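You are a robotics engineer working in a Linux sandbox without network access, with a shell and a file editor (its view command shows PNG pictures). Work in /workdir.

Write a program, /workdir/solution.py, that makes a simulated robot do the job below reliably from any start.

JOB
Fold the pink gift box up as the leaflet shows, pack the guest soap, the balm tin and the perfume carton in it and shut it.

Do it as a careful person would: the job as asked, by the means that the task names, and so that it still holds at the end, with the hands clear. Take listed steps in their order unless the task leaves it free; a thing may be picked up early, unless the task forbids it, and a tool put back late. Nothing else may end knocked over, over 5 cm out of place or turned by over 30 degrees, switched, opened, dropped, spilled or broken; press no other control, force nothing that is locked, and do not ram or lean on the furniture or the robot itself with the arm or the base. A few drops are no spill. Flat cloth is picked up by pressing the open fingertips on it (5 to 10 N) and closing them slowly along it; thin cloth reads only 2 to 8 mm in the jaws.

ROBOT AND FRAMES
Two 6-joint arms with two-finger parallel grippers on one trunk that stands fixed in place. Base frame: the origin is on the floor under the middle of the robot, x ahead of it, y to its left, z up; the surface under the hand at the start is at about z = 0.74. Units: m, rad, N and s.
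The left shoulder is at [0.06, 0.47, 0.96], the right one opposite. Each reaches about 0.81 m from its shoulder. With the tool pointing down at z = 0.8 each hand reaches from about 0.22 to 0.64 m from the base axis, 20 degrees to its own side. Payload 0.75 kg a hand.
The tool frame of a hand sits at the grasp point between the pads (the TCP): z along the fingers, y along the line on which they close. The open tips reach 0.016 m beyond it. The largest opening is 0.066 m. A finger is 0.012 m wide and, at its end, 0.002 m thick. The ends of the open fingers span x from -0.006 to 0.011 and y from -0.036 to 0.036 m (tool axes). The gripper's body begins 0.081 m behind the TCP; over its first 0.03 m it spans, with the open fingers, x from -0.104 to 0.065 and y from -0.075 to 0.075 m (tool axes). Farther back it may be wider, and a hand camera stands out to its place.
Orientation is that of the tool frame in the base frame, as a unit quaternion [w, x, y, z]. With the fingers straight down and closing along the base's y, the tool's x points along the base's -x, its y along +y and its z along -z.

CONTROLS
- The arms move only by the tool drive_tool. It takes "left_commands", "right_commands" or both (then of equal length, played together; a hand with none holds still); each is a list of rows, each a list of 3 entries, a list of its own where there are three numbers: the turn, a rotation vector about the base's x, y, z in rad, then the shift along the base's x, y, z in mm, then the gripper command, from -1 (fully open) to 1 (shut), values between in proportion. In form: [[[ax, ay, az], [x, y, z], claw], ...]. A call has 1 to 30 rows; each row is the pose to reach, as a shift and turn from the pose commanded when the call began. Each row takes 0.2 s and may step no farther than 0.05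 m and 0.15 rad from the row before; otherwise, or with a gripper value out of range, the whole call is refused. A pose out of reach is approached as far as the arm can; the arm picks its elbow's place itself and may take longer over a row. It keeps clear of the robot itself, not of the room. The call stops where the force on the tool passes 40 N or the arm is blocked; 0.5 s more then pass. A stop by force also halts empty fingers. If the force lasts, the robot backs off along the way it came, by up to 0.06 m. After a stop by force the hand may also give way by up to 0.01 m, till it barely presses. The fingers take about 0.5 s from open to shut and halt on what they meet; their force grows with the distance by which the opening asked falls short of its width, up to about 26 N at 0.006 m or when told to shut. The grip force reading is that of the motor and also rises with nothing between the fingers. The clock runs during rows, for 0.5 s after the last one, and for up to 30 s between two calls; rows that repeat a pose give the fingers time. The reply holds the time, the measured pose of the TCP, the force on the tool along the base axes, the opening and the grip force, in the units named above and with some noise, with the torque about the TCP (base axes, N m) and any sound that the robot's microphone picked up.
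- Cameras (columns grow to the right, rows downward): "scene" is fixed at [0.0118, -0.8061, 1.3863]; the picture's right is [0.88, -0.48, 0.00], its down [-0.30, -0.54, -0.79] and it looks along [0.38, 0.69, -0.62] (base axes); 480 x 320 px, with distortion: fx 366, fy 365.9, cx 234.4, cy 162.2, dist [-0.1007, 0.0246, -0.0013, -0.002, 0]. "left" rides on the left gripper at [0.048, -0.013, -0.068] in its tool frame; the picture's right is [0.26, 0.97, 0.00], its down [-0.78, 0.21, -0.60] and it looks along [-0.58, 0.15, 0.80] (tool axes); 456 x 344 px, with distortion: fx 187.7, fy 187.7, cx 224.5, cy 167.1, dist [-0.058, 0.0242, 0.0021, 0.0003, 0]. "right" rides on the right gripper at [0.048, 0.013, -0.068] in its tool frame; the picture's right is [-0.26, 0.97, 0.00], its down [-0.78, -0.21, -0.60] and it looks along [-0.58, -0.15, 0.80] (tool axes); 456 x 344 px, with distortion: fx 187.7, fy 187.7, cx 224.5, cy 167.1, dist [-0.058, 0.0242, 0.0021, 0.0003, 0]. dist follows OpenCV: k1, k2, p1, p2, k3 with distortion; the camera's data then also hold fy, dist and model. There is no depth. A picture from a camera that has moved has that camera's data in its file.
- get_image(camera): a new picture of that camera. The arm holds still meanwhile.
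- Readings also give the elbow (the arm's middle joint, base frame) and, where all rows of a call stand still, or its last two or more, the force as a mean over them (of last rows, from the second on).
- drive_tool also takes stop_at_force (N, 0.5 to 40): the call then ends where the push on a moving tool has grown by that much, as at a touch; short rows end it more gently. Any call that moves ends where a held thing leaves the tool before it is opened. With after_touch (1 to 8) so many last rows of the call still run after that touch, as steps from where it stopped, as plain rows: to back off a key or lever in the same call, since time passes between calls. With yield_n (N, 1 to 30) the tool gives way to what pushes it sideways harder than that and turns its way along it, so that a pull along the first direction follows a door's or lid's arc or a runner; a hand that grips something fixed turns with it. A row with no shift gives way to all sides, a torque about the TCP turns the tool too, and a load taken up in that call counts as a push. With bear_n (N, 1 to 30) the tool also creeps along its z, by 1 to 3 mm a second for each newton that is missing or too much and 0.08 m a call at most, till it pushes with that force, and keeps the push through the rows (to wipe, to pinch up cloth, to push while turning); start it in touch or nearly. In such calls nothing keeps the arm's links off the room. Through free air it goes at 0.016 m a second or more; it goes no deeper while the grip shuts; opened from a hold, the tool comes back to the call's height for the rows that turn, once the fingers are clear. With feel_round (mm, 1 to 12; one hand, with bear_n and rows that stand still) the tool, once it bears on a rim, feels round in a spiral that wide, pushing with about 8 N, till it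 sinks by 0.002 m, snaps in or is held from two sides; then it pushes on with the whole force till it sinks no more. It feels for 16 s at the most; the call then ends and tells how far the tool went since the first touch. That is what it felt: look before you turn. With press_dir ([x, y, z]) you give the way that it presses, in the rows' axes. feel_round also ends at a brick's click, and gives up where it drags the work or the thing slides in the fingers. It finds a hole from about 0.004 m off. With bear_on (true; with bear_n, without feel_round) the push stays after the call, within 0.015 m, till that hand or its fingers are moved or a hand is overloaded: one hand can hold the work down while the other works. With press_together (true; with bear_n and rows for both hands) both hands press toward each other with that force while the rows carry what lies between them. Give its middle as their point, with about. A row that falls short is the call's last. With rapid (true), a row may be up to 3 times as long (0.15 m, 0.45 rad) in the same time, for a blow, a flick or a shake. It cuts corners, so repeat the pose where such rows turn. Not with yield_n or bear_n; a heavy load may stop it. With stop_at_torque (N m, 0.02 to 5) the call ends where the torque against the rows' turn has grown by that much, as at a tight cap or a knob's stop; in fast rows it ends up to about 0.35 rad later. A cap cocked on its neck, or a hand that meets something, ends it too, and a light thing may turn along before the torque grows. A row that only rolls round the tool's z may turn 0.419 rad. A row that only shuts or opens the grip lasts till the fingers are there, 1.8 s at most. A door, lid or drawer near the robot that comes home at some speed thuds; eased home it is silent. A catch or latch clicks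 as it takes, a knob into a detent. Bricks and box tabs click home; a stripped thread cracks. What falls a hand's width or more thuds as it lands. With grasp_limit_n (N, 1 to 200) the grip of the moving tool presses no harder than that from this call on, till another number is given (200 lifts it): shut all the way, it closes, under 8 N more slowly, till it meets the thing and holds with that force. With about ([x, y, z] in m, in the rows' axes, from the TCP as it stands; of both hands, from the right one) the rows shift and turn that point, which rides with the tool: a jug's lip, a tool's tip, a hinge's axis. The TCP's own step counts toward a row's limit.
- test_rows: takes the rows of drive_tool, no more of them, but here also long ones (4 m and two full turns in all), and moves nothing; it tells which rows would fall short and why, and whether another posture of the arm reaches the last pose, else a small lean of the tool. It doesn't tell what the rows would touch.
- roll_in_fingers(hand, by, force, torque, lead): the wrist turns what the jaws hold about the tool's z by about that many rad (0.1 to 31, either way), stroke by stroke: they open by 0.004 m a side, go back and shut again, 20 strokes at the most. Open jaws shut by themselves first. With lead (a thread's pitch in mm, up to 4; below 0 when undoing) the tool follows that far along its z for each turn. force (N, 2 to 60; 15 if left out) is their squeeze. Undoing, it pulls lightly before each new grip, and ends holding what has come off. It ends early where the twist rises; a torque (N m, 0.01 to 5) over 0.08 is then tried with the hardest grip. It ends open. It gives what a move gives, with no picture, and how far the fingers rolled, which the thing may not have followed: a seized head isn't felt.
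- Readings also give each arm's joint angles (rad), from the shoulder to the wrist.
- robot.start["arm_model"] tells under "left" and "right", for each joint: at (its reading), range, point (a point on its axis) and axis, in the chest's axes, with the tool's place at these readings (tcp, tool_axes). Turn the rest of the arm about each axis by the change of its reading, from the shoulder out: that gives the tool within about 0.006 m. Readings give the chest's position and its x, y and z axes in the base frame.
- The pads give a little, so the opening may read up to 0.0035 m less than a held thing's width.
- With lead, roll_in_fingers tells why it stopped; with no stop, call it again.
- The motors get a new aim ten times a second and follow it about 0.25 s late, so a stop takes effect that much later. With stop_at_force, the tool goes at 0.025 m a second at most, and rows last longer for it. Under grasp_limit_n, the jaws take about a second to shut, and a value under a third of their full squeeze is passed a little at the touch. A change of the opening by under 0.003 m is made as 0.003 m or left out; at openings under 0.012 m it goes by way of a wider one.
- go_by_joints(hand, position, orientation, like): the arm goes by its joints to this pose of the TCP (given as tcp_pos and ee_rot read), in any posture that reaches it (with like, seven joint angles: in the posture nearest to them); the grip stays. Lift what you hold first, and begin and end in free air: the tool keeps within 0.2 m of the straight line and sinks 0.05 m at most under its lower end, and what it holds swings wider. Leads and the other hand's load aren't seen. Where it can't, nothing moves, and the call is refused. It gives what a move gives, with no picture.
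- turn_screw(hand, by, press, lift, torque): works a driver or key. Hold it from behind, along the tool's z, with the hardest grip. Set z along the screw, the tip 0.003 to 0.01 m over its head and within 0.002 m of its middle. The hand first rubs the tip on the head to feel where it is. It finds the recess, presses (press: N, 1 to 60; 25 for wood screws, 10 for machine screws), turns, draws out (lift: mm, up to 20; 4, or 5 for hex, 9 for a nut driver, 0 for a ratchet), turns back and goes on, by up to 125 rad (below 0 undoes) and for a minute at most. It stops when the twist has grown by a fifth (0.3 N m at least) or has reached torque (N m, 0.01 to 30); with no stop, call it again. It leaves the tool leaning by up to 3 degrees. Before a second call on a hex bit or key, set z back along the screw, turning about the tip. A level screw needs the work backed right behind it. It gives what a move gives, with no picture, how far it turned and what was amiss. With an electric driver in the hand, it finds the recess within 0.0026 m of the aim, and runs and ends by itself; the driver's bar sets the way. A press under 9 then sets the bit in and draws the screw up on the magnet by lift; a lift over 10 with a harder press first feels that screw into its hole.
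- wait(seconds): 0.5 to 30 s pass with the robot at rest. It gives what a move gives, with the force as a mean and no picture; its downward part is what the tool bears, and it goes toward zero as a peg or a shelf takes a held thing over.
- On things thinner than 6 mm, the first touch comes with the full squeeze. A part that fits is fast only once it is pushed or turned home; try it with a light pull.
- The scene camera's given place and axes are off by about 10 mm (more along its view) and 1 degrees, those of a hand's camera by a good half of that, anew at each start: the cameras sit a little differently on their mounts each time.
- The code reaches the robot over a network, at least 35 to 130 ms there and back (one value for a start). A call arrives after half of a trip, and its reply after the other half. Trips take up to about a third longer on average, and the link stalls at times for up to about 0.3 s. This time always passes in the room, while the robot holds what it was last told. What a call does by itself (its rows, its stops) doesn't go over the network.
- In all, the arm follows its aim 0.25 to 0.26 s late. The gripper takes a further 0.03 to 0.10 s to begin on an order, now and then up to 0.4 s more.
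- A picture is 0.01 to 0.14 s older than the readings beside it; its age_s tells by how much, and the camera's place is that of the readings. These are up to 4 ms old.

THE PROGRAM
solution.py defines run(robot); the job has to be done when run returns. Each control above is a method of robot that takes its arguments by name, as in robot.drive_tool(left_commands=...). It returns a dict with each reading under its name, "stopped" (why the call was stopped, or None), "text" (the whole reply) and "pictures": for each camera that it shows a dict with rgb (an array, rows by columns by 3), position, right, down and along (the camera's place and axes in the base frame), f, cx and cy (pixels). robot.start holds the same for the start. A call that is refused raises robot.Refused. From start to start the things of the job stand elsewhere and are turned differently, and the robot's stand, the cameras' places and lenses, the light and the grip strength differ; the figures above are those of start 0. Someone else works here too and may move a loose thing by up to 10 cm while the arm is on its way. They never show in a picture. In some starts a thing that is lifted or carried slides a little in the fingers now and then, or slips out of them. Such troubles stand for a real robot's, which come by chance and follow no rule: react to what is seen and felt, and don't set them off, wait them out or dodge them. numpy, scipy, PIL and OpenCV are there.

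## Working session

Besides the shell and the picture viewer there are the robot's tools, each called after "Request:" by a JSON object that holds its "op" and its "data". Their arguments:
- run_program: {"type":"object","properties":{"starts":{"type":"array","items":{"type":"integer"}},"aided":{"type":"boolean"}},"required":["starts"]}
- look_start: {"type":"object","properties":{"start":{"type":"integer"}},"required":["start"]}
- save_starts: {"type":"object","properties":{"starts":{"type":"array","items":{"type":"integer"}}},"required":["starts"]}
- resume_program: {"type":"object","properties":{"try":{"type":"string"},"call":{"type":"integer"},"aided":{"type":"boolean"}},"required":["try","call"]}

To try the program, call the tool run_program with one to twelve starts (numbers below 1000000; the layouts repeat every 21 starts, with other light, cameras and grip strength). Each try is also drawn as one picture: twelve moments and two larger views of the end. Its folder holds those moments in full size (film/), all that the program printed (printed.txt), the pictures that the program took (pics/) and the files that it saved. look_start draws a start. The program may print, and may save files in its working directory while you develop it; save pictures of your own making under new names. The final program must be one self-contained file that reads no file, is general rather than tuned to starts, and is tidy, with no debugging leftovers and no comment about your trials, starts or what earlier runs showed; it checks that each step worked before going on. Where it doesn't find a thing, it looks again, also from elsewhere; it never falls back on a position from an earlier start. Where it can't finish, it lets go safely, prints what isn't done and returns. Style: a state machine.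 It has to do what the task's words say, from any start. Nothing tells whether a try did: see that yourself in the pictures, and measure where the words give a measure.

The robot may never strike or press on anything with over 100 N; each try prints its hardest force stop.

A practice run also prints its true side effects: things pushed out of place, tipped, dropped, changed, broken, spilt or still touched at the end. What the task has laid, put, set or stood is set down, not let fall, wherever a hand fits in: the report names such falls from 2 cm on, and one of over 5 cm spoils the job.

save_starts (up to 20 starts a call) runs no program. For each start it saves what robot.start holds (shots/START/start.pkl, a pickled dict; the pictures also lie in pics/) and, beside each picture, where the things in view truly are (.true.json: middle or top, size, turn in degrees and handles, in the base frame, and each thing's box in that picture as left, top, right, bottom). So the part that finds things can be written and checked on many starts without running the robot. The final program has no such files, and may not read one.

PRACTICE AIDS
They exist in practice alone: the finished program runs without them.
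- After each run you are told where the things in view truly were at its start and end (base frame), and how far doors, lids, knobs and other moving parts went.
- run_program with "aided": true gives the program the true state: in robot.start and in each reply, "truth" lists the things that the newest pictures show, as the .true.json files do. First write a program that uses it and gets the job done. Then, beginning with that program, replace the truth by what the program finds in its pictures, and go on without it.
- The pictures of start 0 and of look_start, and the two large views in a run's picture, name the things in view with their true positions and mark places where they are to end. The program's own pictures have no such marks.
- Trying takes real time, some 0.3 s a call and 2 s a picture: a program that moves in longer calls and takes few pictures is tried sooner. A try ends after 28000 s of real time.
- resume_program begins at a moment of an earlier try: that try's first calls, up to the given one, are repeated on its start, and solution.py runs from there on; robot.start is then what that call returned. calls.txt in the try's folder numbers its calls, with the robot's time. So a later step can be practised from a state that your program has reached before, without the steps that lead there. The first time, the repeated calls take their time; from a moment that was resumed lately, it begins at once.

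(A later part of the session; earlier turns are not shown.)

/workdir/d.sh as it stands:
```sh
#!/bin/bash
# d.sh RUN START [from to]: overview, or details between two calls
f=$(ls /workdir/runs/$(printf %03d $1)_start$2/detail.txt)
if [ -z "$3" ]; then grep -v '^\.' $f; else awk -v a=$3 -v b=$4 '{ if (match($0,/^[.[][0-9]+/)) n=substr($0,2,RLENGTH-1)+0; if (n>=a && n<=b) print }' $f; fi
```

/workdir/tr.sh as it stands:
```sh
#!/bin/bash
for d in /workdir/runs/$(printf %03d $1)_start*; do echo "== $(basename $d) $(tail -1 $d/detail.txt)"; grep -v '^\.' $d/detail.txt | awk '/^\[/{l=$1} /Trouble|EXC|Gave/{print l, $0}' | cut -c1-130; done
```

Request:
{"op": "run_program", "data": {"starts": [202,1002,1011,1053,1037,1110,1127,1091,1088], "aided": true}}

```text
start 202: the program ran to its end; ended at 996 s after 483 calls; force stops 0; side effects: none; picture: runs/078_start202/film.png
truly, at the start (base frame, m): pink gift box middle [0.314, -0.008, 0.741], turned -85.0 degrees; guest soap middle [0.447, 0.28, 0.749], turned -50.0 degrees; pink gift box inside top [0.316, -0.008, 0.743], turned -85.0 degrees; balm tin middle [0.615, 0.125, 0.749], turned 126.0 degrees; perfume carton middle [0.336, -0.278, 0.75], turned -123.0 degrees; pink gift box right side middle [0.323, -0.114, 0.741], turned to 0.0 degrees (shut 90.0, open 0.0); pink gift box left back ear middle [0.381, 0.105, 0.741], turned to 0.0 degrees (shut 90.0, open 0.0); pink gift box right back ear middle [0.399, -0.108, 0.741], turned to 0.0 degrees (shut 90.0, open 0.0); pink gift box right front ear middle [0.245, -0.121, 0.741], turned to -0.0 degrees (shut 90.0, open 0.0); pink gift box left lid wing middle [0.457, 0.102, 0.741], turned to 0.0 degrees (shut 90.0, open 0.0); pink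 gift box left side middle [0.305, 0.099, 0.741], turned to 0.0 degrees (shut 90.0, open 0.0); pink gift box right lid wing middle [0.473, -0.091, 0.741], turned to 0.0 degrees (shut 90.0, open 0.0); pink gift box back wall middle [0.391, -0.001, 0.741], turned to -0.0 degrees (shut 90.0, open 0.0); pink gift box front wall middle [0.237, -0.014, 0.741], turned to -0.0 degrees (shut 90.0, open 0.0); pink gift box left front ear middle [0.226, 0.092, 0.741], turned to -0.0 degrees (shut 90.0, open 0.0); pink gift box wall top middle [0.213, -0.016, 0.741], turned to -0.0 degrees (shut 90.0, open 0.0)
truly, at the end (base frame, m): pink gift box inside top [0.39, -0.024, 0.743], turned 2.0 degrees; pink gift box wall top middle [0.391, -0.079, 0.782], turned to 95.0 degrees (shut 90.0, open 0.0); pink gift box left front ear middle [0.331, -0.081, 0.762], turned to 89.5 degrees (shut 90.0, open 0.0); pink gift box front wall middle [0.392, -0.083, 0.762], turned to 89.3 degrees (shut 90.0, open 0.0); pink gift box inner wall middle [0.391, -0.075, 0.762], turned to 83.9 degrees (shut 90.0, open 0.0); pink gift box left side middle [0.303, -0.028, 0.762], turned to 89.8 degrees (shut 90.0, open 0.0); pink gift box left lid wing middle [0.307, -0.023, 0.764], turned to 89.2 degrees (shut 90.0, open 0.0); pink gift box lid middle [0.39, -0.019, 0.779], turned to 96.4 degrees (shut 90.0, open 0.0); pink gift box back wall middle [0.388, 0.032, 0.762], turned to 87.2 degrees (shut 90.0, open 0.0)
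truly, parts that move: pink gift box right side turns from 90 (shut) to 0 (open) degrees: 0 at the start, 0 to 138.7 on the way, 89.8 at the end; pink gift box left back ear turns from 90 (shut) to 0 (open) degrees: 0 at the start, -4.1 to 172 on the way, 89.3 at the end; pink gift box right back ear turns from 90 (shut) to 0 (open) degrees: 0 at the start, -6.7 to 172 on the way, 89.4 at the end; pink gift box right front ear turns from 90 (shut) to 0 (open) degrees: -0 at the start, -6.7 to 139.4 on the way, 89.5 at the end; pink gift box left lid wing turns from 90 (shut) to 0 (open) degrees: 0 at the start, 0 to 172 on the way, 89.2 at the end; pink gift box left side turns from 90 (shut) to 0 (open) degrees: 0 at the start, 0 to 137.2 on the way, 89.8 at the end; pink gift box right lid wing turns from 90 (shut) to 0 (open) degrees: 0 at the start, 0 to 172 on the way, 90.1 at the end; pink gift box back wall turns from 90 (shut) to 0 (open) degrees: -0 at the start, -0.7 to 90.7 on the way, 87.2 at the end
The box is folded, packed and shut.
calls 484 pics 147 cpu 16 clock 996.1

start 1002: the program ran to its end; ended at 948 s after 453 calls; force stops 0; side effects: none; picture: runs/078_start1002/film.png
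truly, at the start (base frame, m): pink gift box middle [0.321, 0.021, 0.741], turned -122.0 degrees; guest soap middle [0.553, 0.141, 0.749], turned 117.0 degrees; pink gift box inside top [0.323, 0.02, 0.743], turned -122.0 degrees; balm tin middle [0.454, 0.204, 0.749], turned -22.0 degrees; perfume carton middle [0.463, -0.25, 0.75], turned -110.0 degrees; pink gift box left side middle [0.378, 0.112, 0.741], turned to 0.0 degrees (shut 90.0, open 0.0); pink gift box left front ear middle [0.311, 0.154, 0.741], turned to -0.0 degrees (shut 90.0, open 0.0); pink gift box left back ear middle [0.443, 0.072, 0.741], turned to 0.0 degrees (shut 90.0, open 0.0); pink gift box right back ear middle [0.33, -0.11, 0.741], turned to 0.0 degrees (shut 90.0, open 0.0); pink gift box right lid wing middle [0.4, -0.141, 0.741], turned to 0.0 degrees (shut 90.0, open 0.0); pink gift box right side middle [0.265, -0.07, 0.741], turned to 0.0 degrees (shut 90.0, open 0.0); pink gift box back wall middle [0.387, -0.019, 0.741], turned to -0.0 degrees (shut 90.0, open 0.0); pink gift box lid middle [0.448, -0.057, 0.741], turned to -0.0 degrees (shut 90.0, open 0.0); pink gift box left lid wing middle [0.501, 0.024, 0.741], turned to 0.0 degrees (shut 90.0, open 0.0); pink gift box right front ear middle [0.198, -0.028, 0.741], turned to -0.0 degrees (shut 90.0, open 0.0); pink gift box lid flap middle [0.506, -0.093, 0.741], turned to 0.0 degrees (shut 90.0, open 0.0)
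truly, at the end (base frame, m): pink gift box middle [0.401, -0.006, 0.741], turned -91.0 degrees; guest soap middle [0.61, 0.294, 0.749], turned 87.0 degrees; pink gift box inside top [0.403, -0.006, 0.743], turned -91.0 degrees; balm tin middle [0.571, 0.395, 0.749], turned 7.0 degrees; perfume carton middle [0.482, -0.307, 0.75], turned -92.0 degrees; pink gift box right side middle [0.4, -0.092, 0.762], turned to 88.8 degrees (shut 90.0, open 0.0); pink gift box left side middle [0.402, 0.081, 0.762], turned to 89.0 degrees (shut 90.0, open 0.0); pink gift box right back ear middle [0.453, -0.07, 0.762], turned to 91.0 degrees (shut 90.0, open 0.0); pink gift box left back ear middle [0.454, 0.057, 0.762], turned to 93.1 degrees (shut 90.0, open 0.0); pink gift box wall top middle [0.347, -0.005, 0.783], turned to 86.3 degrees (shut 90.0, open 0.0)
truly, parts that move: pink gift box left side turns from 90 (shut) to 0 (open) degrees: 0 at the start, 0 to 138.3 on the way, 89 at the end; pink gift box left front ear turns from 90 (shut) to 0 (open) degrees: -0 at the start, -5.7 to 144.3 on the way, 89.5 at the end; pink gift box left back ear turns from 90 (shut) to 0 (open) degrees: 0 at the start, -5.7 to 172 on the way, 93.1 at the end; pink gift box right back ear turns from 90 (shut) to 0 (open) degrees: 0 at the start, -8.1 to 172 on the way, 91 at the end; pink gift box right lid wing turns from 90 (shut) to 0 (open) degrees: 0 at the start, 0 to 172 on the way, 90 at the end; pink gift box right side turns from 90 (shut) to 0 (open) degrees: 0 at the start, 0 to 139.8 on the way, 88.8 at the end; pink gift box back wall turns from 90 (shut) to 0 (open) degrees: -0 at the start, -0.7 to 90.8 on the way, 20 at the end; pink gift box lid turns from 90 (shut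) to 0 (open) degrees: -0 at the start, -1.9 to 11.5 on the way, -0 at the end
Gave up: 6 tries failed at folding the left wing. Not done: folding the box, packing the guest soap, packing the perfume carton, packing the balm tin, shutting the lid.
calls 454 pics 131 cpu 15 clock 947.5

start 1011: the program ran to its end; ended at 996 s after 493 calls; force stops 0; side effects: none; picture: runs/078_start1011/film.png
truly, at the start (base frame, m): pink gift box middle [0.411, -0.049, 0.741], turned 107.0 degrees; guest soap middle [0.396, 0.134, 0.749], turned -68.0 degrees; pink gift box inside top [0.41, -0.05, 0.743], turned 107.0 degrees; balm tin middle [0.521, 0.209, 0.749], turned 92.0 degrees; perfume carton middle [0.378, -0.267, 0.75], turned -158.0 degrees; pink gift box right side middle [0.379, 0.053, 0.741], turned to 0.0 degrees (shut 90.0, open 0.0); pink gift box right front ear middle [0.455, 0.076, 0.741], turned to -0.0 degrees (shut 90.0, open 0.0); pink gift box left lid wing middle [0.296, -0.187, 0.741], turned to 0.0 degrees (shut 90.0, open 0.0); pink gift box back wall middle [0.338, -0.073, 0.741], turned to -0.0 degrees (shut 90.0, open 0.0); pink gift box left back ear middle [0.371, -0.174, 0.741], turned to 0.0 degrees (shut 90.0, open 0.0); pink gift box lid middle [0.269, -0.094, 0.741], turned to -0.0 degrees (shut 90.0, open 0.0); pink gift box right back ear middle [0.306, 0.03, 0.741], turned to 0.0 degrees (shut 90.0, open 0.0); pink gift box lid flap middle [0.205, -0.114, 0.741], turned to 0.0 degrees (shut 90.0, open 0.0); pink gift box left side middle [0.444, -0.152, 0.741], turned to 0.0 degrees (shut 90.0, open 0.0); pink gift box right lid wing middle [0.238, -0.003, 0.741], turned to 0.0 degrees (shut 90.0,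 open 0.0); pink gift box front wall middle [0.485, -0.026, 0.741], turned to -0.0 degrees (shut 90.0, open 0.0)
truly, at the end (base frame, m): pink gift box middle [0.395, -0.044, 0.741], turned 0.0 degrees; pink gift box inside top [0.395, -0.043, 0.743], turned 0.0 degrees; pink gift box wall top middle [0.394, -0.098, 0.782], turned to 94.7 degrees (shut 90.0, open 0.0); pink gift box left front ear middle [0.333, -0.097, 0.762], turned to 89.5 degrees (shut 90.0, open 0.0); pink gift box front wall middle [0.394, -0.101, 0.762], turned to 89.3 degrees (shut 90.0, open 0.0); pink gift box inner wall middle [0.394, -0.094, 0.762], turned to 84.3 degrees (shut 90.0, open 0.0); pink gift box left side middle [0.308, -0.044, 0.762], turned to 89.8 degrees (shut 90.0, open 0.0); pink gift box left lid wing middle [0.313, -0.038, 0.765], turned to 89.2 degrees (shut 90.0, open 0.0); pink gift box lid middle [0.395, -0.037, 0.78], turned to 95.9 degrees (shut 90.0, open 0.0)
truly, parts that move: pink gift box right side turns from 90 (shut) to 0 (open) degrees: 0 at the start, 0 to 137.5 on the way, 89.8 at the end; pink gift box right front ear turns from 90 (shut) to 0 (open) degrees: -0 at the start, -4.5 to 131.4 on the way, 89.5 at the end; pink gift box left lid wing turns from 90 (shut) to 0 (open) degrees: 0 at the start, 0 to 172 on the way, 89.2 at the end; pink gift box back wall turns from 90 (shut) to 0 (open) degrees: -0 at the start, -1.2 to 90.9 on the way, 87.2 at the end; pink gift box left back ear turns from 90 (shut) to 0 (open) degrees: 0 at the start, -5.4 to 172 on the way, 89.5 at the end; pink gift box lid turns from 90 (shut) to 0 (open) degrees: -0 at the start, -1.9 to 95.9 on the way, 95.9 at the end; pink gift box right back ear turns from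 90 (shut) to 0 (open) degrees: 0 at the start, -4.4 to 172 on the way, 89.8 at the end; pink gift box lid flap turns from 90 (shut) to 0 (open) degrees: 0 at the start, 0 to 125 on the way, 83.5 at the end
The box is folded, packed and shut.
calls 494 pics 151 cpu 17 clock 996.0

start 1053: the program ran to its end; ended at 1099 s after 670 calls; force stops 0; side effects: gb box lid is still touched; gb box left dust is still touched; picture: runs/078_start1053/film.png
truly, at the start (base frame, m): pink gift box middle [0.411, -0.049, 0.741], turned 107.0 degrees; guest soap middle [0.396, 0.135, 0.749], turned -68.0 degrees; pink gift box inside top [0.41, -0.05, 0.743], turned 107.0 degrees; balm tin middle [0.52, 0.209, 0.749], turned 92.0 degrees; perfume carton middle [0.378, -0.267, 0.75], turned -158.0 degrees; pink gift box right side middle [0.379, 0.053, 0.741], turned to 0.0 degrees (shut 90.0, open 0.0); pink gift box right back ear middle [0.306, 0.03, 0.741], turned to 0.0 degrees (shut 90.0, open 0.0); pink gift box right front ear middle [0.455, 0.076, 0.741], turned to -0.0 degrees (shut 90.0, open 0.0); pink gift box right lid wing middle [0.238, -0.003, 0.741], turned to 0.0 degrees (shut 90.0, open 0.0); pink gift box left lid wing middle [0.296, -0.187, 0.741], turned to 0.0 degrees (shut 90.0, open 0.0); pink gift box back wall middle [0.338, -0.073, 0.741], turned to -0.0 degrees (shut 90.0, open 0.0); pink gift box left back ear middle [0.371, -0.174, 0.741], turned to 0.0 degrees (shut 90.0, open 0.0); pink gift box lid middle [0.269, -0.094, 0.741], turned to -0.0 degrees (shut 90.0, open 0.0); pink gift box front wall middle [0.485, -0.026, 0.741], turned to -0.0 degrees (shut 90.0, open 0.0); pink gift box lid flap middle [0.205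, -0.114, 0.741], turned to 0.0 degrees (shut 90.0, open 0.0); pink gift box wall top middle [0.508, -0.019, 0.741], turned to -0.0 degrees (shut 90.0, open 0.0)
truly, at the end (base frame, m): pink gift box middle [0.29, -0.037, 0.775], turned 78.0 degrees; guest soap middle [0.537, 0.401, 0.749], turned -89.0 degrees; pink gift box inside top [0.289, -0.037, 0.777], turned 78.0 degrees; balm tin middle [0.578, 0.304, 0.749], turned 116.0 degrees; perfume carton middle [0.354, -0.296, 0.75], turned 46.0 degrees; pink gift box left side middle [0.28, -0.128, 0.802], turned to 70.6 degrees (shut 90.0, open 0.0); pink gift box left back ear middle [0.235, -0.094, 0.833], turned to 71.6 degrees (shut 90.0, open 0.0); pink gift box left lid wing middle [0.14, -0.097, 0.853], turned to 1.2 degrees (shut 90.0, open 0.0); pink gift box right lid wing middle [0.178, 0.091, 0.833], turned to 0.5 degrees (shut 90.0, open 0.0); pink gift box left front ear middle [0.341, -0.119, 0.78], turned to 73.9 degrees (shut 90.0, open 0.0); pink gift box right back ear middle [0.264, 0.047, 0.818], turned to 70.3 degrees (shut 90.0, open 0.0); pink gift box right side middle [0.318, 0.053, 0.783], turned to 71.1 degrees (shut 90.0, open 0.0); pink gift box inner wall middle [0.372, -0.053, 0.791], turned to 63.8 degrees (shut 90.0, open 0.0); pink gift box back wall middle [0.223, -0.02, 0.809], turned to 0.5 degrees (shut 90.0, open 0.0); pink gift box lid middle [0.161, -0.004, 0.841], turned to 0.1 degrees (shut 90.0, open 0.0); pink gift box wall top middle [0.378, -0.056, 0.771], turned to 27.1 degrees (shut 90.0, open 0.0)
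truly, parts that move: pink gift box right side turns from 90 (shut) to 0 (open) degrees: 0 at the start, 0 to 139.1 on the way, 71.1 at the end; pink gift box right back ear turns from 90 (shut) to 0 (open) degrees: 0 at the start, -7.6 to 138.5 on the way, 70.3 at the end; pink gift box right front ear turns from 90 (shut) to 0 (open) degrees: -0 at the start, -7.6 to 142.4 on the way, 72.8 at the end; pink gift box right lid wing turns from 90 (shut) to 0 (open) degrees: 0 at the start, 0 to 0.5 on the way, 0.5 at the end; pink gift box left lid wing turns from 90 (shut) to 0 (open) degrees: 0 at the start, 0 to 1.4 on the way, 1.2 at the end; pink gift box back wall turns from 90 (shut) to 0 (open) degrees: -0 at the start, -0.6 to 3.1 on the way, 0.5 at the end; pink gift box left back ear turns from 90 (shut) to 0 (open) degrees: 0 at the start, -5.8 to 140.7 on the way, 71.6 at the end; pink gift box lid turns from 90 (shut) to 0 (open) degrees: -0 at the start, -0.1 to 2.6 on the way, 0.1 at the end
Gave up: 25 tries failed at getting out of trouble. Not done: folding the box, packing the guest soap, packing the perfume carton, packing the balm tin, shutting the lid.
calls 671 pics 246 cpu 40 clock 1098.8

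start 1037: the program ran to its end; ended at 998 s after 487 calls; force stops 0; side effects: none; picture: runs/078_start1037/film.png
truly, at the start (base frame, m): pink gift box middle [0.401, -0.006, 0.741], turned -50.0 degrees; guest soap middle [0.307, 0.18, 0.749], turned -173.0 degrees; pink gift box inside top [0.402, -0.004, 0.743], turned -50.0 degrees; balm tin middle [0.448, 0.268, 0.749], turned 65.0 degrees; perfume carton middle [0.517, -0.375, 0.75], turned -164.0 degrees; pink gift box wall top middle [0.323, -0.07, 0.741], turned to -0.0 degrees (shut 90.0, open 0.0); pink gift box inner wall middle [0.305, -0.086, 0.741], turned to 0.0 degrees (shut 90.0, open 0.0); pink gift box front wall middle [0.341, -0.055, 0.741], turned to -0.0 degrees (shut 90.0, open 0.0); pink gift box right front ear middle [0.409, -0.138, 0.741], turned to -0.0 degrees (shut 90.0, open 0.0); pink gift box right side middle [0.469, -0.088, 0.741], turned to 0.0 degrees (shut 90.0, open 0.0); pink gift box left front ear middle [0.271, 0.026, 0.741], turned to -0.0 degrees (shut 90.0, open 0.0); pink gift box left back ear middle [0.391, 0.126, 0.741], turned to 0.0 degrees (shut 90.0, open 0.0); pink gift box left side middle [0.332, 0.077, 0.741], turned to 0.0 degrees (shut 90.0, open 0.0); pink gift box left lid wing middle [0.455, 0.166, 0.741], turned to 0.0 degrees (shut 90.0, open 0.0); pink gift box back wall middle [0.46, 0.044, 0.741], turned to -0.0 degrees (shut 90.0, open 0.0); pink gift box right back ear middle [0.528, -0.038, 0.741], turned to 0.0 degrees (shut 90.0, open 0.0)
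truly, at the end (base frame, m): pink gift box inside top [0.364, -0.023, 0.743], turned -1.0 degrees; pink gift box wall top middle [0.362, -0.078, 0.782], turned to 94.9 degrees (shut 90.0, open 0.0); pink gift box front wall middle [0.362, -0.081, 0.762], turned to 89.3 degrees (shut 90.0, open 0.0); pink gift box inner wall middle [0.363, -0.074, 0.762], turned to 84.1 degrees (shut 90.0, open 0.0); pink gift box lid flap middle [0.363, -0.07, 0.762], turned to 84.8 degrees (shut 90.0, open 0.0); pink gift box back wall middle [0.365, 0.033, 0.762], turned to 87.5 degrees (shut 90.0, open 0.0); pink gift box left side middle [0.277, -0.023, 0.762], turned to 90.0 degrees (shut 90.0, open 0.0); pink gift box lid middle [0.364, -0.018, 0.78], turned to 94.7 degrees (shut 90.0, open 0.0); pink gift box left lid wing middle [0.282, -0.018, 0.766], turned to 90.8 degrees (shut 90.0, open 0.0)
truly, parts that move: pink gift box wall top turns from 90 (shut) to 0 (open) degrees: -0 at the start, -0 to 137.9 on the way, 94.9 at the end; pink gift box inner wall turns from 90 (shut) to 0 (open) degrees: 0 at the start, 0 to 107.5 on the way, 84.1 at the end; pink gift box front wall turns from 90 (shut) to 0 (open) degrees: -0 at the start, -0.1 to 90.5 on the way, 89.3 at the end; pink gift box right front ear turns from 90 (shut) to 0 (open) degrees: -0 at the start, -4.8 to 143.9 on the way, 89.5 at the end; pink gift box right side turns from 90 (shut) to 0 (open) degrees: 0 at the start, 0 to 137.7 on the way, 89.9 at the end; pink gift box left front ear turns from 90 (shut) to 0 (open) degrees: -0 at the start, -5.3 to 141.8 on the way, 89.5 at the end; pink gift box left back ear turns from 90 (shut) to 0 (open) degrees: 0 at the start, -5.3 to 172 on the way, 92.5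 at the end; pink gift box left side turns from 90 (shut) to 0 (open) degrees: 0 at the start, 0 to 138.1 on the way, 90 at the end
The box is folded, packed and shut.
calls 488 pics 149 cpu 16 clock 997.9

start 1110: the program ran to its end; ended at 1149 s after 548 calls; force stops 0; side effects: none; picture: runs/078_start1110/film.png
truly, at the start (base frame, m): pink gift box middle [0.41, -0.023, 0.741], turned -156.0 degrees; guest soap middle [0.56, 0.323, 0.749], turned -13.0 degrees; pink gift box inside top [0.411, -0.025, 0.743], turned -156.0 degrees; balm tin middle [0.47, 0.217, 0.749], turned -72.0 degrees; perfume carton middle [0.404, -0.303, 0.75], turned -45.0 degrees; pink gift box inner wall middle [0.359, 0.091, 0.741], turned to 0.0 degrees (shut 90.0, open 0.0); pink gift box right side middle [0.312, -0.067, 0.741], turned to 0.0 degrees (shut 90.0, open 0.0); pink gift box left front ear middle [0.476, 0.093, 0.741], turned to -0.0 degrees (shut 90.0, open 0.0); pink gift box right back ear middle [0.344, -0.136, 0.741], turned to 0.0 degrees (shut 90.0, open 0.0); pink gift box wall top middle [0.369, 0.069, 0.741], turned to -0.0 degrees (shut 90.0, open 0.0); pink gift box right front ear middle [0.281, 0.005, 0.741], turned to -0.0 degrees (shut 90.0, open 0.0); pink gift box front wall middle [0.379, 0.048, 0.741], turned to -0.0 degrees (shut 90.0, open 0.0); pink gift box right lid wing middle [0.384, -0.201, 0.741], turned to 0.0 degrees (shut 90.0, open 0.0); pink gift box back wall middle [0.442, -0.094, 0.741], turned to -0.0 degrees (shut 90.0, open 0.0); pink gift box left side middle [0.508, 0.021, 0.741], turned to 0.0 degrees (shut 90.0, open 0.0); pink gift box lid middle [0.471, -0.159, 0.741], turned to -0.0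 degrees (shut 90.0, open 0.0)
truly, at the end (base frame, m): pink gift box middle [0.377, -0.012, 0.741], turned 0.0 degrees; guest soap middle [0.327, -0.008, 0.752], turned -3.0 degrees; pink gift box inside top [0.377, -0.01, 0.743], turned 0.0 degrees; balm tin middle [0.378, -0.009, 0.752], turned -69.0 degrees; perfume carton middle [0.424, -0.01, 0.753], turned -1.0 degrees; pink gift box lid flap middle [0.378, 0.182, 0.808], turned to 63.5 degrees (shut 90.0, open 0.0); pink gift box left lid wing middle [0.296, 0.129, 0.788], turned to 91.6 degrees (shut 90.0, open 0.0); pink gift box lid middle [0.378, 0.132, 0.774], turned to -0.1 degrees (shut 90.0, open 0.0); pink gift box right lid wing middle [0.46, 0.128, 0.788], turned to 88.1 degrees (shut 90.0, open 0.0); pink gift box wall top middle [0.377, -0.065, 0.783], turned to 85.8 degrees (shut 90.0, open 0.0); pink gift box front wall middle [0.377, -0.069, 0.762], turned to 89.3 degrees (shut 90.0, open 0.0); pink gift box inner wall middle [0.377, -0.062, 0.763], turned to 93.2 degrees (shut 90.0, open 0.0); pink gift box back wall middle [0.377, 0.064, 0.749], turned to 20.4 degrees (shut 90.0, open 0.0); pink gift box left back ear middle [0.314, 0.038, 0.762], turned to 100.5 degrees (shut 90.0, open 0.0); pink gift box left side middle [0.291, -0.011, 0.762], turned to 90.2 degrees (shut 90.0, open 0.0)
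truly, parts that move: pink gift box inner wall turns from 90 (shut) to 0 (open) degrees: 0 at the start, 0 to 106.6 on the way, 93.2 at the end; pink gift box right side turns from 90 (shut) to 0 (open) degrees: 0 at the start, 0 to 138.1 on the way, 88.7 at the end; pink gift box left front ear turns from 90 (shut) to 0 (open) degrees: -0 at the start, -8.7 to 139.9 on the way, 89.5 at the end; pink gift box right back ear turns from 90 (shut) to 0 (open) degrees: 0 at the start, -5 to 172 on the way, 91.5 at the end; pink gift box wall top turns from 90 (shut) to 0 (open) degrees: -0 at the start, -0 to 121.1 on the way, 85.8 at the end; pink gift box right front ear turns from 90 (shut) to 0 (open) degrees: -0 at the start, -5 to 141.3 on the way, 89.5 at the end; pink gift box front wall turns from 90 (shut) to 0 (open) degrees: -0 at the start, -0.2 to 90.5 on the way, 89.3 at the end; pink gift box right lid wing turns from 90 (shut) to 0 (open) degrees: 0 at the start, 0 to 172 on the way, 88.1 at the end
Gave up: 4 tries failed at shutting the lid. Not done: shutting the lid.
calls 549 pics 165 cpu 18 clock 1149.3

start 1127: the program ran to its end; ended at 1134 s after 535 calls; force stops 0; side effects: none; picture: runs/078_start1127/film.png
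truly, at the start (base frame, m): pink gift box middle [0.419, -0.063, 0.741], turned 161.0 degrees; guest soap middle [0.231, 0.039, 0.749], turned -166.0 degrees; pink gift box inside top [0.419, -0.065, 0.743], turned 161.0 degrees; balm tin middle [0.286, 0.112, 0.749], turned -3.0 degrees; perfume carton middle [0.533, -0.25, 0.75], turned -52.0 degrees; pink gift box lid middle [0.371, -0.205, 0.741], turned to 0.0 degrees (shut 90.0, open 0.0); pink gift box lid flap middle [0.349, -0.268, 0.741], turned to 0.0 degrees (shut 90.0, open 0.0); pink gift box back wall middle [0.394, -0.136, 0.741], turned to -0.0 degrees (shut 90.0, open 0.0); pink gift box right lid wing middle [0.279, -0.175, 0.741], turned to 0.0 degrees (shut 90.0, open 0.0); pink gift box left lid wing middle [0.462, -0.238, 0.741], turned to 0.0 degrees (shut 90.0, open 0.0); pink gift box right back ear middle [0.294, -0.101, 0.741], turned to 0.0 degrees (shut 90.0, open 0.0); pink gift box right front ear middle [0.344, 0.046, 0.741], turned to -0.0 degrees (shut 90.0, open 0.0); pink gift box left back ear middle [0.496, -0.17, 0.741], turned to 0.0 degrees (shut 90.0, open 0.0); pink gift box right side middle [0.318, -0.028, 0.741], turned to 0.0 degrees (shut 90.0, open 0.0); pink gift box left side middle [0.521, -0.098, 0.741], turned to 0.0 degrees (shut 90.0, open 0.0); pink gift box wall top middle [0.452, 0.032, 0.741], turned to -0.0 degrees (shut 90.0, open 0.0)
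truly, at the end (base frame, m): pink gift box middle [0.375, -0.057, 0.741], turned 7.0 degrees; pink gift box inside top [0.375, -0.055, 0.743], turned 7.0 degrees; pink gift box wall top middle [0.382, -0.11, 0.782], turned to 94.2 degrees (shut 90.0, open 0.0); pink gift box front wall middle [0.382, -0.113, 0.762], turned to 89.3 degrees (shut 90.0, open 0.0); pink gift box inner wall middle [0.381, -0.106, 0.762], turned to 84.7 degrees (shut 90.0, open 0.0); pink gift box left side middle [0.289, -0.068, 0.762], turned to 89.8 degrees (shut 90.0, open 0.0); pink gift box left lid wing middle [0.293, -0.061, 0.765], turned to 90.8 degrees (shut 90.0, open 0.0); pink gift box lid middle [0.374, -0.05, 0.779], turned to 96.1 degrees (shut 90.0, open 0.0)
truly, parts that move: pink gift box lid turns from 90 (shut) to 0 (open) degrees: 0 at the start, -1.9 to 96.3 on the way, 96.1 at the end; pink gift box lid flap turns from 90 (shut) to 0 (open) degrees: 0 at the start, 0 to 128 on the way, 83.2 at the end; pink gift box back wall turns from 90 (shut) to 0 (open) degrees: -0 at the start, -0.8 to 90.7 on the way, 87.2 at the end; pink gift box right lid wing turns from 90 (shut) to 0 (open) degrees: 0 at the start, 0 to 172 on the way, 89.8 at the end; pink gift box left lid wing turns from 90 (shut) to 0 (open) degrees: 0 at the start, 0 to 172 on the way, 90.8 at the end; pink gift box right back ear turns from 90 (shut) to 0 (open) degrees: 0 at the start, -5.8 to 172 on the way, 89.3 at the end; pink gift box right front ear turns from 90 (shut) to 0 (open) degrees: -0 at the start, -5.8 to 143.1 on the way, 89.5 at the end; pink gift box left back ear turns from 90 (shut) to 0 (open) degrees: 0 at the start, -3.6 to 172 on the way, 89.3 at the end
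The box is folded, packed and shut.
calls 536 pics 161 cpu 18 clock 1134.2

start 1091: the program ran to its end; ended at 983 s after 483 calls; force stops 0; side effects: none; picture: runs/078_start1091/film.png
truly, at the start (base frame, m): pink gift box middle [0.437, 0.001, 0.741], turned 76.0 degrees; guest soap middle [0.348, 0.232, 0.749], turned -121.0 degrees; pink gift box inside top [0.435, 0.001, 0.743], turned 76.0 degrees; balm tin middle [0.57, 0.226, 0.749], turned -61.0 degrees; perfume carton middle [0.319, -0.139, 0.75], turned 73.0 degrees; pink gift box left back ear middle [0.336, -0.084, 0.741], turned to 0.0 degrees (shut 90.0, open 0.0); pink gift box left side middle [0.41, -0.103, 0.741], turned to 0.0 degrees (shut 90.0, open 0.0); pink gift box left lid wing middle [0.266, -0.056, 0.741], turned to 0.0 degrees (shut 90.0, open 0.0); pink gift box right back ear middle [0.389, 0.123, 0.741], turned to 0.0 degrees (shut 90.0, open 0.0); pink gift box right lid wing middle [0.314, 0.132, 0.741], turned to 0.0 degrees (shut 90.0, open 0.0); pink gift box back wall middle [0.362, 0.02, 0.741], turned to -0.0 degrees (shut 90.0, open 0.0); pink gift box right side middle [0.463, 0.105, 0.741], turned to 0.0 degrees (shut 90.0, open 0.0); pink gift box lid middle [0.292, 0.038, 0.741], turned to -0.0 degrees (shut 90.0, open 0.0); pink gift box left front ear middle [0.487, -0.122, 0.741], turned to -0.0 degrees (shut 90.0, open 0.0); pink gift box lid flap middle [0.227, 0.054, 0.741], turned to -0.0 degrees (shut 90.0, open 0.0); pink gift box front wall middle [0.512, -0.018, 0.741], turned to -0.0 degrees (shut 90.0, open 0.0)
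truly, at the end (base frame, m): pink gift box inside top [0.391, -0.036, 0.743], turned -2.0 degrees; pink gift box wall top middle [0.389, -0.091, 0.782], turned to 95.1 degrees (shut 90.0, open 0.0); pink gift box front wall middle [0.389, -0.095, 0.762], turned to 89.3 degrees (shut 90.0, open 0.0); pink gift box inner wall middle [0.39, -0.088, 0.762], turned to 83.9 degrees (shut 90.0, open 0.0); pink gift box left side middle [0.304, -0.036, 0.762], turned to 90.0 degrees (shut 90.0, open 0.0); pink gift box left lid wing middle [0.309, -0.03, 0.765], turned to 90.8 degrees (shut 90.0, open 0.0); pink gift box lid middle [0.391, -0.031, 0.78], turned to 96.0 degrees (shut 90.0, open 0.0)
truly, parts that move: pink gift box left back ear turns from 90 (shut) to 0 (open) degrees: 0 at the start, -6.1 to 172 on the way, 89.4 at the end; pink gift box left side turns from 90 (shut) to 0 (open) degrees: 0 at the start, 0 to 138.6 on the way, 90 at the end; pink gift box left lid wing turns from 90 (shut) to 0 (open) degrees: 0 at the start, 0 to 172 on the way, 90.8 at the end; pink gift box right back ear turns from 90 (shut) to 0 (open) degrees: 0 at the start, -6 to 172 on the way, 89.3 at the end; pink gift box right lid wing turns from 90 (shut) to 0 (open) degrees: 0 at the start, 0 to 172 on the way, 90.2 at the end; pink gift box back wall turns from 90 (shut) to 0 (open) degrees: -0 at the start, -1 to 91 on the way, 87.2 at the end; pink gift box right side turns from 90 (shut) to 0 (open) degrees: 0 at the start, 0 to 138.3 on the way, 89.8 at the end; pink gift box lid turns from 90 (shut) to 0 (open) degrees: -0 at the start, -1.9 to 96.3 on the way, 96 at the end
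The box is folded, packed and shut.
calls 484 pics 147 cpu 16 clock 983.2

start 1088: the program ran to its end; ended at 996 s after 492 calls; force stops 0; side effects: none; picture: runs/078_start1088/film.png
truly, at the start (base frame, m): pink gift box middle [0.455, -0.096, 0.741], turned -146.0 degrees; guest soap middle [0.324, 0.154, 0.749], turned 69.0 degrees; pink gift box inside top [0.456, -0.098, 0.743], turned -146.0 degrees; balm tin middle [0.495, 0.18, 0.749], turned -11.0 degrees; perfume carton middle [0.256, -0.245, 0.75], turned 131.0 degrees; pink gift box right side middle [0.366, -0.157, 0.741], turned to 0.0 degrees (shut 90.0, open 0.0); pink gift box right front ear middle [0.322, -0.091, 0.741], turned to -0.0 degrees (shut 90.0, open 0.0); pink gift box right back ear middle [0.41, -0.22, 0.741], turned to 0.0 degrees (shut 90.0, open 0.0); pink gift box front wall middle [0.411, -0.032, 0.741], turned to -0.0 degrees (shut 90.0, open 0.0); pink gift box wall top middle [0.398, -0.013, 0.741], turned to -0.0 degrees (shut 90.0, open 0.0); pink gift box inner wall middle [0.385, 0.007, 0.741], turned to 0.0 degrees (shut 90.0, open 0.0); pink gift box right lid wing middle [0.46, -0.276, 0.741], turned to 0.0 degrees (shut 90.0, open 0.0); pink gift box back wall middle [0.498, -0.16, 0.741], turned to -0.0 degrees (shut 90.0, open 0.0); pink gift box lid middle [0.539, -0.219, 0.741], turned to -0.0 degrees (shut 90.0, open 0.0); pink gift box left side middle [0.543, -0.036, 0.741], turned to 0.0 degrees (shut 90.0, open 0.0); pink gift box left front ear middle [0.499, 0.029, 0.741], turned to -0.0 degrees (shut 90.0, open 0.0)
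truly, at the end (base frame, m): pink gift box inside top [0.383, -0.035, 0.743], turned -3.0 degrees; pink gift box wall top middle [0.38, -0.09, 0.782], turned to 95.0 degrees (shut 90.0, open 0.0); pink gift box front wall middle [0.38, -0.094, 0.762], turned to 89.3 degrees (shut 90.0, open 0.0); pink gift box inner wall middle [0.38, -0.087, 0.762], turned to 83.9 degrees (shut 90.0, open 0.0); pink gift box left side middle [0.296, -0.033, 0.762], turned to 90.2 degrees (shut 90.0, open 0.0); pink gift box left lid wing middle [0.301, -0.027, 0.765], turned to 91.2 degrees (shut 90.0, open 0.0); pink gift box lid middle [0.383, -0.03, 0.78], turned to 95.8 degrees (shut 90.0, open 0.0)
truly, parts that move: pink gift box right side turns from 90 (shut) to 0 (open) degrees: 0 at the start, 0 to 137 on the way, 89.8 at the end; pink gift box right front ear turns from 90 (shut) to 0 (open) degrees: -0 at the start, -3.6 to 145.3 on the way, 89.5 at the end; pink gift box right back ear turns from 90 (shut) to 0 (open) degrees: 0 at the start, -3.6 to 172 on the way, 89.8 at the end; pink gift box front wall turns from 90 (shut) to 0 (open) degrees: -0 at the start, -0.1 to 90.5 on the way, 89.3 at the end; pink gift box wall top turns from 90 (shut) to 0 (open) degrees: -0 at the start, -0 to 137.4 on the way, 95 at the end; pink gift box inner wall turns from 90 (shut) to 0 (open) degrees: 0 at the start, -1.2 to 105.9 on the way, 83.9 at the end; pink gift box right lid wing turns from 90 (shut) to 0 (open) degrees: 0 at the start, 0 to 172 on the way, 91.8 at the end; pink gift box back wall turns from 90 (shut) to 0 (open) degrees: -0 at the start, -0.8 to 91 on the way, 87.2 at the end
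The box is folded, packed and shut.
calls 493 pics 148 cpu 17 clock 996.5
```

```bash
cd /workdir; ./tr.sh 78 | cut -c1-120 | uniq -f1 | head -70; ./d.sh 78 1002 | grep -E "CAL"; ./d.sh 78 1053 | grep -E "CAL"; ./d.sh 78 1110 | grep -E "CAL"
```

```text
== 078_start1002 calls 454 pics 131 cpu 15 clock 947.5
[450] Gave up: 6 tries failed at folding the left wing. Not done: folding the box, packing the guest soap, packing the p
== 078_start1011 calls 494 pics 151 cpu 17 clock 996.0
== 078_start1037 calls 488 pics 149 cpu 16 clock 997.9
== 078_start1053 calls 671 pics 246 cpu 40 clock 1098.8
[305] Trouble at 'front': the box doesn't look as it should
[342] Trouble at 'recover': the box doesn't look as it should
[667] Gave up: 25 tries failed at getting out of trouble. Not done: folding the box, packing the guest soap, packing the
== 078_start1088 calls 493 pics 148 cpu 17 clock 996.5
== 078_start1091 calls 484 pics 147 cpu 16 clock 983.2
== 078_start1110 calls 549 pics 165 cpu 18 clock 1149.3
[505] Trouble at 'shut': the box isn't where it was
[545] Gave up: 4 tries failed at shutting the lid. Not done: shutting the lid.
== 078_start1127 calls 536 pics 161 cpu 18 clock 1134.2
== 078_start202 calls 484 pics 147 cpu 16 clock 996.1
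  CAL [12] 1.88 [-7.8  5.4  1.3] [ 0.7 -0.4  0.6  0.8 -1.  -2.5] [ 2.6 -0.7  0.5 -5.5  3.3 -1.4]
  CAL [12, 14] 1.63 [-7.1  3.8  1.3] [ 0.7 -0.4  0.5  0.7 -0.6 -2.3] [ 2.6 -0.7  0.7 -5.6  3.  -1.4]
  CAL [12] 1.38 [1.8 0.3 0.3] [-0.6 -0.3 -0.2  2.1 -0.   3.1] [-0.3 -0.3  0.4  0.3 -0.9  1. ]
  CAL [12, 14] 1.1 [ 2.5  2.  -0.3] [-0.5 -0.4  0.1  2.4 -0.7  2.9] [-0.1 -0.4  0.4  0.2 -0.7  1.1]
  CAL [12] 1.36 [-5.8 -0.8  0.1] [-2.1 -0.3  0.4  4.7  3.3 -2.2] [ 0.8 -0.3 -0.5 -3.   2.   3. ]
  CAL [12, 14] 1.47 [-8.1 -2.4  0.2] [-2.1 -0.7  0.8  4.8  3.1 -1.9] [ 0.7 -0.4 -0.2 -3.2  1.9  3.3]
```

```bash
cd /workdir && ./d.sh 78 1002 | sed -n '/wings/,$p' | cut -c1-170 | head -30; ./d.sh 78 1002 335 385 | cut -c1-170
```

```text
[359] 749.5 wings
  LOOK err[-4.4  4.4  1.2] mis 0.000 back 23/20 w+ 97/92 |
[372] 778.1 wings
  LOOK err[-3.5  2.8  1.3] mis 0.000 back 23/20 w+ 97/92 w- -1/0 |
[385] 805.2 wings
  LOOK err[-3.6  3.   1.3] mis 0.000 back 23/20 w+ 97/91 w- 0/0 |
[398] 831.7 wings
  LOOK err[-3.1  3.2  1.3] mis 0.000 back 23/20 w+ 97/90 w- -0/0 |
[411] 858.4 wings
  LOOK err[-3.5  3.1  1.3] mis 0.000 back 23/20 w+ 97/90 w- -0/0 |
[424] 885.2 wings
  LOOK err[-3.2  3.7  1.3] mis 0.002 back 23/20 w+ 97/90 w- 0/0 |
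[437] 911.4 wings
  LOOK err[-4.3  3.6  1.1] mis 0.000 back 23/20 w+ 97/90 w- -0/0 |
[450] 938.2 wings
Gave up: 6 tries failed at folding the left wing. Not done: folding the box, packing the guest soap, packing the perfume carton, packing the balm tin, shutting the lid.
calls 454 pics 131 cpu 15 clock 947.5
.335 raise_back:2057 r[3.6 -62.1 24.2] e[1.1 -2.3 -0.7] w8.6 | @=(387,-22,-1) tilt=18
.336 raise_back:2058 l[4.5 199.7 13.9] e[2. -0.3 0.7] w0.0 | @=(386,-22,-1)
.337 raise_back:2060 r[2.6 -55.1 23.6] e[0.1 -2.1 -0.8] w8.4 | @=(386,-18,-2) tilt=4 inner=95 lid=7
.338 raise_back:2063 l[4. 42. 87.6] e[1.5 1.4 -0.5] w0.0 | @=(386,-19,-2) tilt=5 top=86 back=91 lid=12 be+=92
.339 raise_back:2064 l[4.9 245.3 166.3] e[2.4 0.3 2.1] w0.0 | tilt=3 back=41
.340 back:2044 r[2.3 -55.4 23.6] e[-0.2 -2.4 -0.8] w8.4 |
.341 back:2046 l[0.8 96.1 155.9] e[-1.7 -1.3 -0.5] w0.0 | lid=1
.342 back:2047 l[2.4 97.9 76. ] e[-0.1 0.6 -0.4] w0.0 | @=(385,-19,-2) tilt=2 back=18 lid=-2
.343 back:2048 r[1.9 -52.8 72.5] e[-0.6 0.2 -1.9] w34.3 | @=(385,-16,-2) tilt=0 inner=93 back=20
.344 look:1519 r[-71.3 -43.7 205.4] e[1.7 -0.8 2.3] w66.0 l[-78.3 143. 204.4] e[-0.2 0.1 2. ] w66.0 |
  LOOK err[-4.8  3.6  1.6] mis 0.000 back 22/20 lid -3/-1 |
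[347] 725.3 back
[347] 725.3 advance
.347 rest:1478 r[-104.9 -327.8 307.3] e[-0.8 -0.1 4. ] w66.0 l[-117.4 352.9 305.3] e[-0.8 1.2 3.5] w66.0 |
  GIFT guest soap [601.8 299.4  90.5] [-8.2  5.4  3.5]
  GIFT perfume carton [ 478.7 -297.    90.2] [-3.3 10.   2.2]
  GIFT balm tin [564.  402.   15.5] [-7.   7.   8.5]
[350] 729.1 clear
[350] 729.1 turn
.350 rest:1478 r[-105.4 -328.5 307.8] e[-1.3 -0.9 4.5] w66.0 |
.351 hover:1497 l[-87.9 22.3 72.2] e[-1. -0.2 -0.5] w29.9 |
.352 hovermis 0.009
.353 turn:1773 l[-87.4 22.4 21.9] e[-0.5 -0.1 -0.7] w1.8 | @=(384,-16,-1) tilt=1
.354 turn:1775 l[31.7 100.1 25.6] e[0.1 0.6 -0.9] w1.8 | @=(399,-6,-91) tilt=2
.355 turn:1777 l[-87.2 22.7 70.4] e[-0.3 0.2 -2.3] w29.7 | @=(398,-7,-91) tilt=0
.356 look:1519 r[93.2 -55.5 173.4] e[0.3 -2.5 0.2] w66.0 l[-92.4 -57. 173. ] e[0.6 1.1 0.6] w66.0 |
  LOOK err[-5.7  4.   1. ] mis 0.000  |
[359] 749.5 turn
[359] 749.5 wings
.359 hover:1497 l[-25. 112.4 83.8] e[-1. 1.4 -3.2] w0.0 |
.360 hovermis 0.006
.361 fold_on_lid:2084 l[-25.2 116.2 10.4] e[-1.2 -0.9 -5.7] w0.0 | @=(400,-7,-91) tilt=14
.362 slip_under:1826 r[111.1 158.6 28.7] e[-0.9 -0.9 -1.5] w40.0 | tilt=15
.363 slip_under:1828 r[94.3 160.8 17.5] e[1.3 1.4 -0.4] w40.0 | tilt=14
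.364 fold_on_lid:2086 l[-23.8 119.5 4.1] e[0.2 1. 1. ] w0.0 | @=(402,-7,-91) tilt=20 lid=0 w+=13
.365 swing:1839 r[83.3 161.4 28.3] e[7. 1.9 -7.5] w40.7 | tilt=21 w+=44
.366 swing:1841 r[39.2 156.8 17.2] e[-1.7 -2.7 2.8] w40.0 | w+=172
.367 swing:1842 r[110.4 159.3 82.3] e[0.4 -0.1 -2.9] w40.0 | tilt=20 w+=92
.368 fold_on_lid:2088 l[-24. 110.5 29.3] e[-0. -0.6 -2.8] w0.0 | @=(398,-7,-91) tilt=0
.369 look:1519 r[119.6 32.7 172.1] e[-0.5 -0.7 -1. ] w65.8 l[-64.9 30.4 170.2] e[0.9 2.1 -2.1] w66.0 |
  LOOK err[-4.4  4.4  1.2] mis 0.000 back 23/20 w+ 97/92 |
[372] 778.1 wings
.372 hover:1497 r[22.2 110. 86.3] e[-1.8 -0.4 -3. ] w0.0 |
.373 hovermis 0.000
.374 fold_on_lid:2084 r[26.6 115.7 11.4] e[2.6 -1.4 -5.9] w0.0 | @=(401,-7,-91) tilt=14
.375 slip_under:1826 l[-111. 160.1 26.9] e[1. 0.7 -2. ] w40.0 |
.376 slip_under:1828 l[-101.7 167.3 18.5] e[-8.7 7.8 1.7] w40.0 |
.377 fold_on_lid:2086 r[24.7 116.9 3.9] e[0.7 -1.6 -0.6] w0.0 | @=(403,-6,-91) tilt=20
.378 swing:1839 l[-61.3 149.4 37.5] e[14.9 -10. 2.9] w40.0 |
.379 swing:1841 l[-34.2 150.9 11.7] e[6.6 -8.6 -1.5] w39.6 |
.380 swing:1842 l[-111.7 157.7 79.2] e[-1.7 -1.8 -4.8] w40.0 |
.381 fold_on_lid:2088 r[23.8 109. 32. ] e[-0.2 -1.4 -2.4] w0.0 | @=(400,-6,-91) tilt=0
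.382 look:1519 r[66.1 35.5 171.1] e[0.7 2.5 -2. ] w66.0 l[-121.5 28.6 173.8] e[-1.1 -0. 1.4] w66.0 |
  LOOK err[-3.5  2.8  1.3] mis 0.000 back 23/20 w+ 97/92 w- -1/0 |
[385] 805.2 wings
.385 hover:1497 r[25.7 108.9 86.9] e[1.7 -1.6 -2.4] w0.0 |
```

```bash
cd /workdir && for d in runs/075_start* runs/078_start*; do echo -n "$(basename $d) "; awk '/^\[/{st=$3} /slip_under/{n++; if (n%2==0 && (st=="wings"||st=="flap")) {match($0,/e\[[^]]*\]/); printf "%s:%s ", substr($3,1,1), substr($0,RSTART+1,RLENGTH-1)}} END{print ""}' $d/detail.txt; done; ./d.sh 78 1002 100 200 | cut -c1-150 | sed -n '/sides/,/ears/p' | head -70
```

```text
075_start126 r:[1.8 2.1 -1.3] l:[-1.3 0.6 -0.8] l:[2.6 -1.4 1.4] 
075_start128 r:[1. -0. -0.9] l:[-3.8 3.8 -0.4] l:[1.1 -0.6 0.2] 
075_start129 r:[5.5 3.3 -0.1] l:[-4.6 3.4 -0.6] l:[0.9 -0.8 -0. ] 
075_start131 r:[-1.1 -0.5 -1.1] l:[-0.6 2.1 -0.6] l:[1.5 0.4 0.4] 
075_start134 r:[3.7 2.7 -0.2] l:[-5.5 4. -0.3] l:[2.2 -0.4 1.3] 
075_start136 r:[-0.4 -1.9 -1.5] l:[-2.6 0.7 -0.3] l:[3.6 0.8 0.9] 
075_start138 r:[3.1 2.2 -0.9] l:[-0. 1.3 0.1] l:[2. -0.5 0.8] 
075_start139 r:[0.7 -0.2 -1.6] l:[-4.7 4.5 -0.7] l:[3.5 0.9 0.5] 
075_start146 r:[-0.5 -0.6 -1.4] l:[-2. -0.3 -1.5] l:[0.4 -0.3 0.3] 
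078_start1002 r:[1.3 1.4 -0.4] l:[-8.7 7.8 1.7] l:[-7. 6.9 1.4] l:[-9.8 9. 0.9] l:[-7.1 7.2 1.6] l:[-7.7 7.9 1.2] l:[-10.2 9.4 1.5] 
078_start1011 r:[5. 3. 0.5] l:[-2.5 2.3 -0.6] l:[2.1 -0.2 0.5] 
078_start1037 r:[2.5 2.4 -0.5] l:[-2. 0.9 -0.2] l:[2.6 0.7 1.2] 
078_start1053 
078_start1088 r:[3.5 3.3 -1. ] l:[-5.4 3.6 -0.1] l:[1. -0.4 0.3] 
078_start1091 r:[0.9 0.2 -1.4] l:[-2.1 2.2 -0.4] l:[1.3 -0.5 -0.1] 
078_start1110 r:[4.2 2.6 -0.5] l:[-8.7 7.6 0.9] l:[-8. 7.2 1.1] l:[8.9 9.1 -1. ] 
078_start1127 r:[3.5 1.3 -0.5] l:[-0.7 3.4 -1.2] l:[-0.5 -1.9 0.9] 
078_start202 r:[1.5 2.1 -2.4] l:[-4.4 2.4 -1.1] l:[1.7 0.6 0.8] 
[112] 190.7 sides
.112 hover:1497 r[112.8 1.2 67.5] e[-0.2 -1.3 0.3] w51.0 |
.113 hovermis 0.002
.114 lever:1805 r[106.3 1.4 2.4] e[-1.3 -1.1 1.2] w53.9 |
.115 lever:1807 r[105.3 2.5 1.7] e[1.2 -0. 0.2] w45.8 | @=(399,4,-93)
.116 lever:1814 r[102.3 3.1 11.4] e[-0.3 0.6 0.1] w44.0 | s+=26
.117 lever:1818 r[107.8 3.5 23.7] e[0.2 1. -1.1] w54.8 | @=(399,5,-93) s+=8
.118 lever:1805 r[103.7 3. 3.2] e[0.1 0.5 2.1] w62.7 |
.119 lever:1807 r[99.5 3.4 2.5] e[-0.6 0.9 1.2] w51.7 | @=(399,5,-92)
.120 lever:1814 r[94.7 5.2 14.9] e[-2.6 2.7 -0.9] w47.7 | s+=44
.121 lever:1818 r[103.8 3.8 22.1] e[0.2 1.3 -3.4] w62.3 | @=(399,8,-92) s+=18
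.122 look:1519 r[123.1 -69.3 174.1] e[-0.4 1.1 1. ] w66.0 l[-61.8 -80.1 172.3] e[0.4 0.5 -0. ] w66.0 |
  LOOK err[-5.7  4.1  0.7] mis 0.002 s+ 16/18 |
.125 hover:1497 l[-42.8 4.8 72.9] e[-0.8 2.3 -1.1] w0.0 |
.126 hovermis 0.011
.127 pin:1503 l[-42.4 2.9 3.9] e[-0.4 0.4 -0.1] w0.0 |
.128 slip_under:1826 r[115.9 4.3 35.7] e[-0.8 1.8 -0.3] w60.1 |
.129 slip_under:1828 r[93.1 1.5 22. ] e[-1.7 -1. -1.7] w60.3 |
.130 swing:1839 r[82.1 0.7 38.3] e[2.1 -1.8 -6.5] w60.7 | s+=50
.131 swing:1841 r[39.2 1.7 34.3] e[2. -0.8 -0.3] w60.7 | @=(400,8,-92) s+=140 fe+=-8 be+=-8
.132 swing:1842 r[115.6 3.5 92.5] e[0.8 1. 1.6] w60.1 | s+=72 fe+=-1 be+=-1
.133 look:1519 r[122.6 -71.3 175. ] e[-0.5 -0.5 1.9] w66.0 l[-62.8 -78.3 174.4] e[-0.2 1.9 2. ] w66.0 |
  LOOK err[-6.5  3.2  0.7] mis 0.003 s+ 76/72 |
[136] 242.2 sides
.136 hover:1497 l[-113. 3.7 68.1] e[0. 1.2 0.9] w51.0 |
.137 hovermis 0.001
.138 lever:1805 l[-106.3 2.1 2. ] e[1.3 -0.4 0.7] w53.7 |
.139 lever:1807 l[-110.2 2.8 1.2] e[-6.1 0.3 -0.3] w45.1 |
.140 lever:1807 l[-107.5 4.5 1.2] e[-3.3 2. -0.6] w43.8 | @=(400,5,-93)
.141 lever:1814 l[-105.1 4.2 10.5] e[-0.7 1.7 -0.3] w40.7 | s-=23
.142 lever:1818 l[-109.1 4.6 24.3] e[0.2 2.1 0. ] w54.1 | @=(400,3,-93) s-=7
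.143 lever:1805 l[-104.4 2.4 1.7] e[-0.8 -0.1 1.1] w62.3 |
.144 lever:1807 l[-105.6 3.8 1.2] e[-5.5 1.3 0.4] w53.9 | @=(400,4,-93)
.145 lever:1807 l[-103.1 5.2 1.5] e[-3. 2.7 0.3] w53.0 | @=(401,2,-93)
.146 lever:1814 l[-97.7 4.5 12.8] e[1. 2. -1.9] w44.9 | s-=34
.147 lever:1818 l[-104.8 6.8 26.8] e[0.2 4.3 2.4] w62.3 | @=(402,-2,-93) s-=9
.148 look:1519 r[66.3 -70.8 171.9] e[0.4 0.1 -1.2] w66.0 l[-120.7 -78.6 174.9] e[-1. 1.5 2.6] w66.0 |
  LOOK err[-5.5  3.6  1.2] mis 0.001 s+ 76/71 s- 11/9 |
.151 hover:1497 r[42.4 4.2 74.3] e[0.4 1.7 0. ] w0.0 |
.152 hovermis 0.012
.153 pin:1503 r[42.8 3.3 4.2] e[0.8 0.8 -0.1] w0.0 | s+=70
.154 slip_under:1826 l[-116.9 2.5 34.3] e[-0.2 0. -0.6] w60.1 |
.155 slip_under:1828 l[-97.1 5.9 23.1] e[-2.3 3.4 0.3] w60.1 | s-=11
.156 swing:1839 l[-82.7 2.6 40.9] e[-2.7 0.1 -2.9] w60.5 | s-=46
.157 swing:1841 l[-39.6 2.7 33.3] e[-2.4 0.2 -0.3] w60.5 | s-=138 fe-=-6 be-=-6
.158 swing:1842 l[-116.3 2.8 89.6] e[-1.6 0.3 -0.3] w60.1 | s-=70 fe-=-1 be-=-1
.159 look:1519 r[66. -70.5 173.8] e[-0.6 -0.3 0.6] w66.0 l[-120.3 -80.4 173. ] e[-1.2 0.5 0.7] w66.0 |
  LOOK err[-5.9  3.8  1.1] mis 0.001 s+ 76/70 s- 74/70 |
[162] 297.0 sides
[162] 297.0 ears
```

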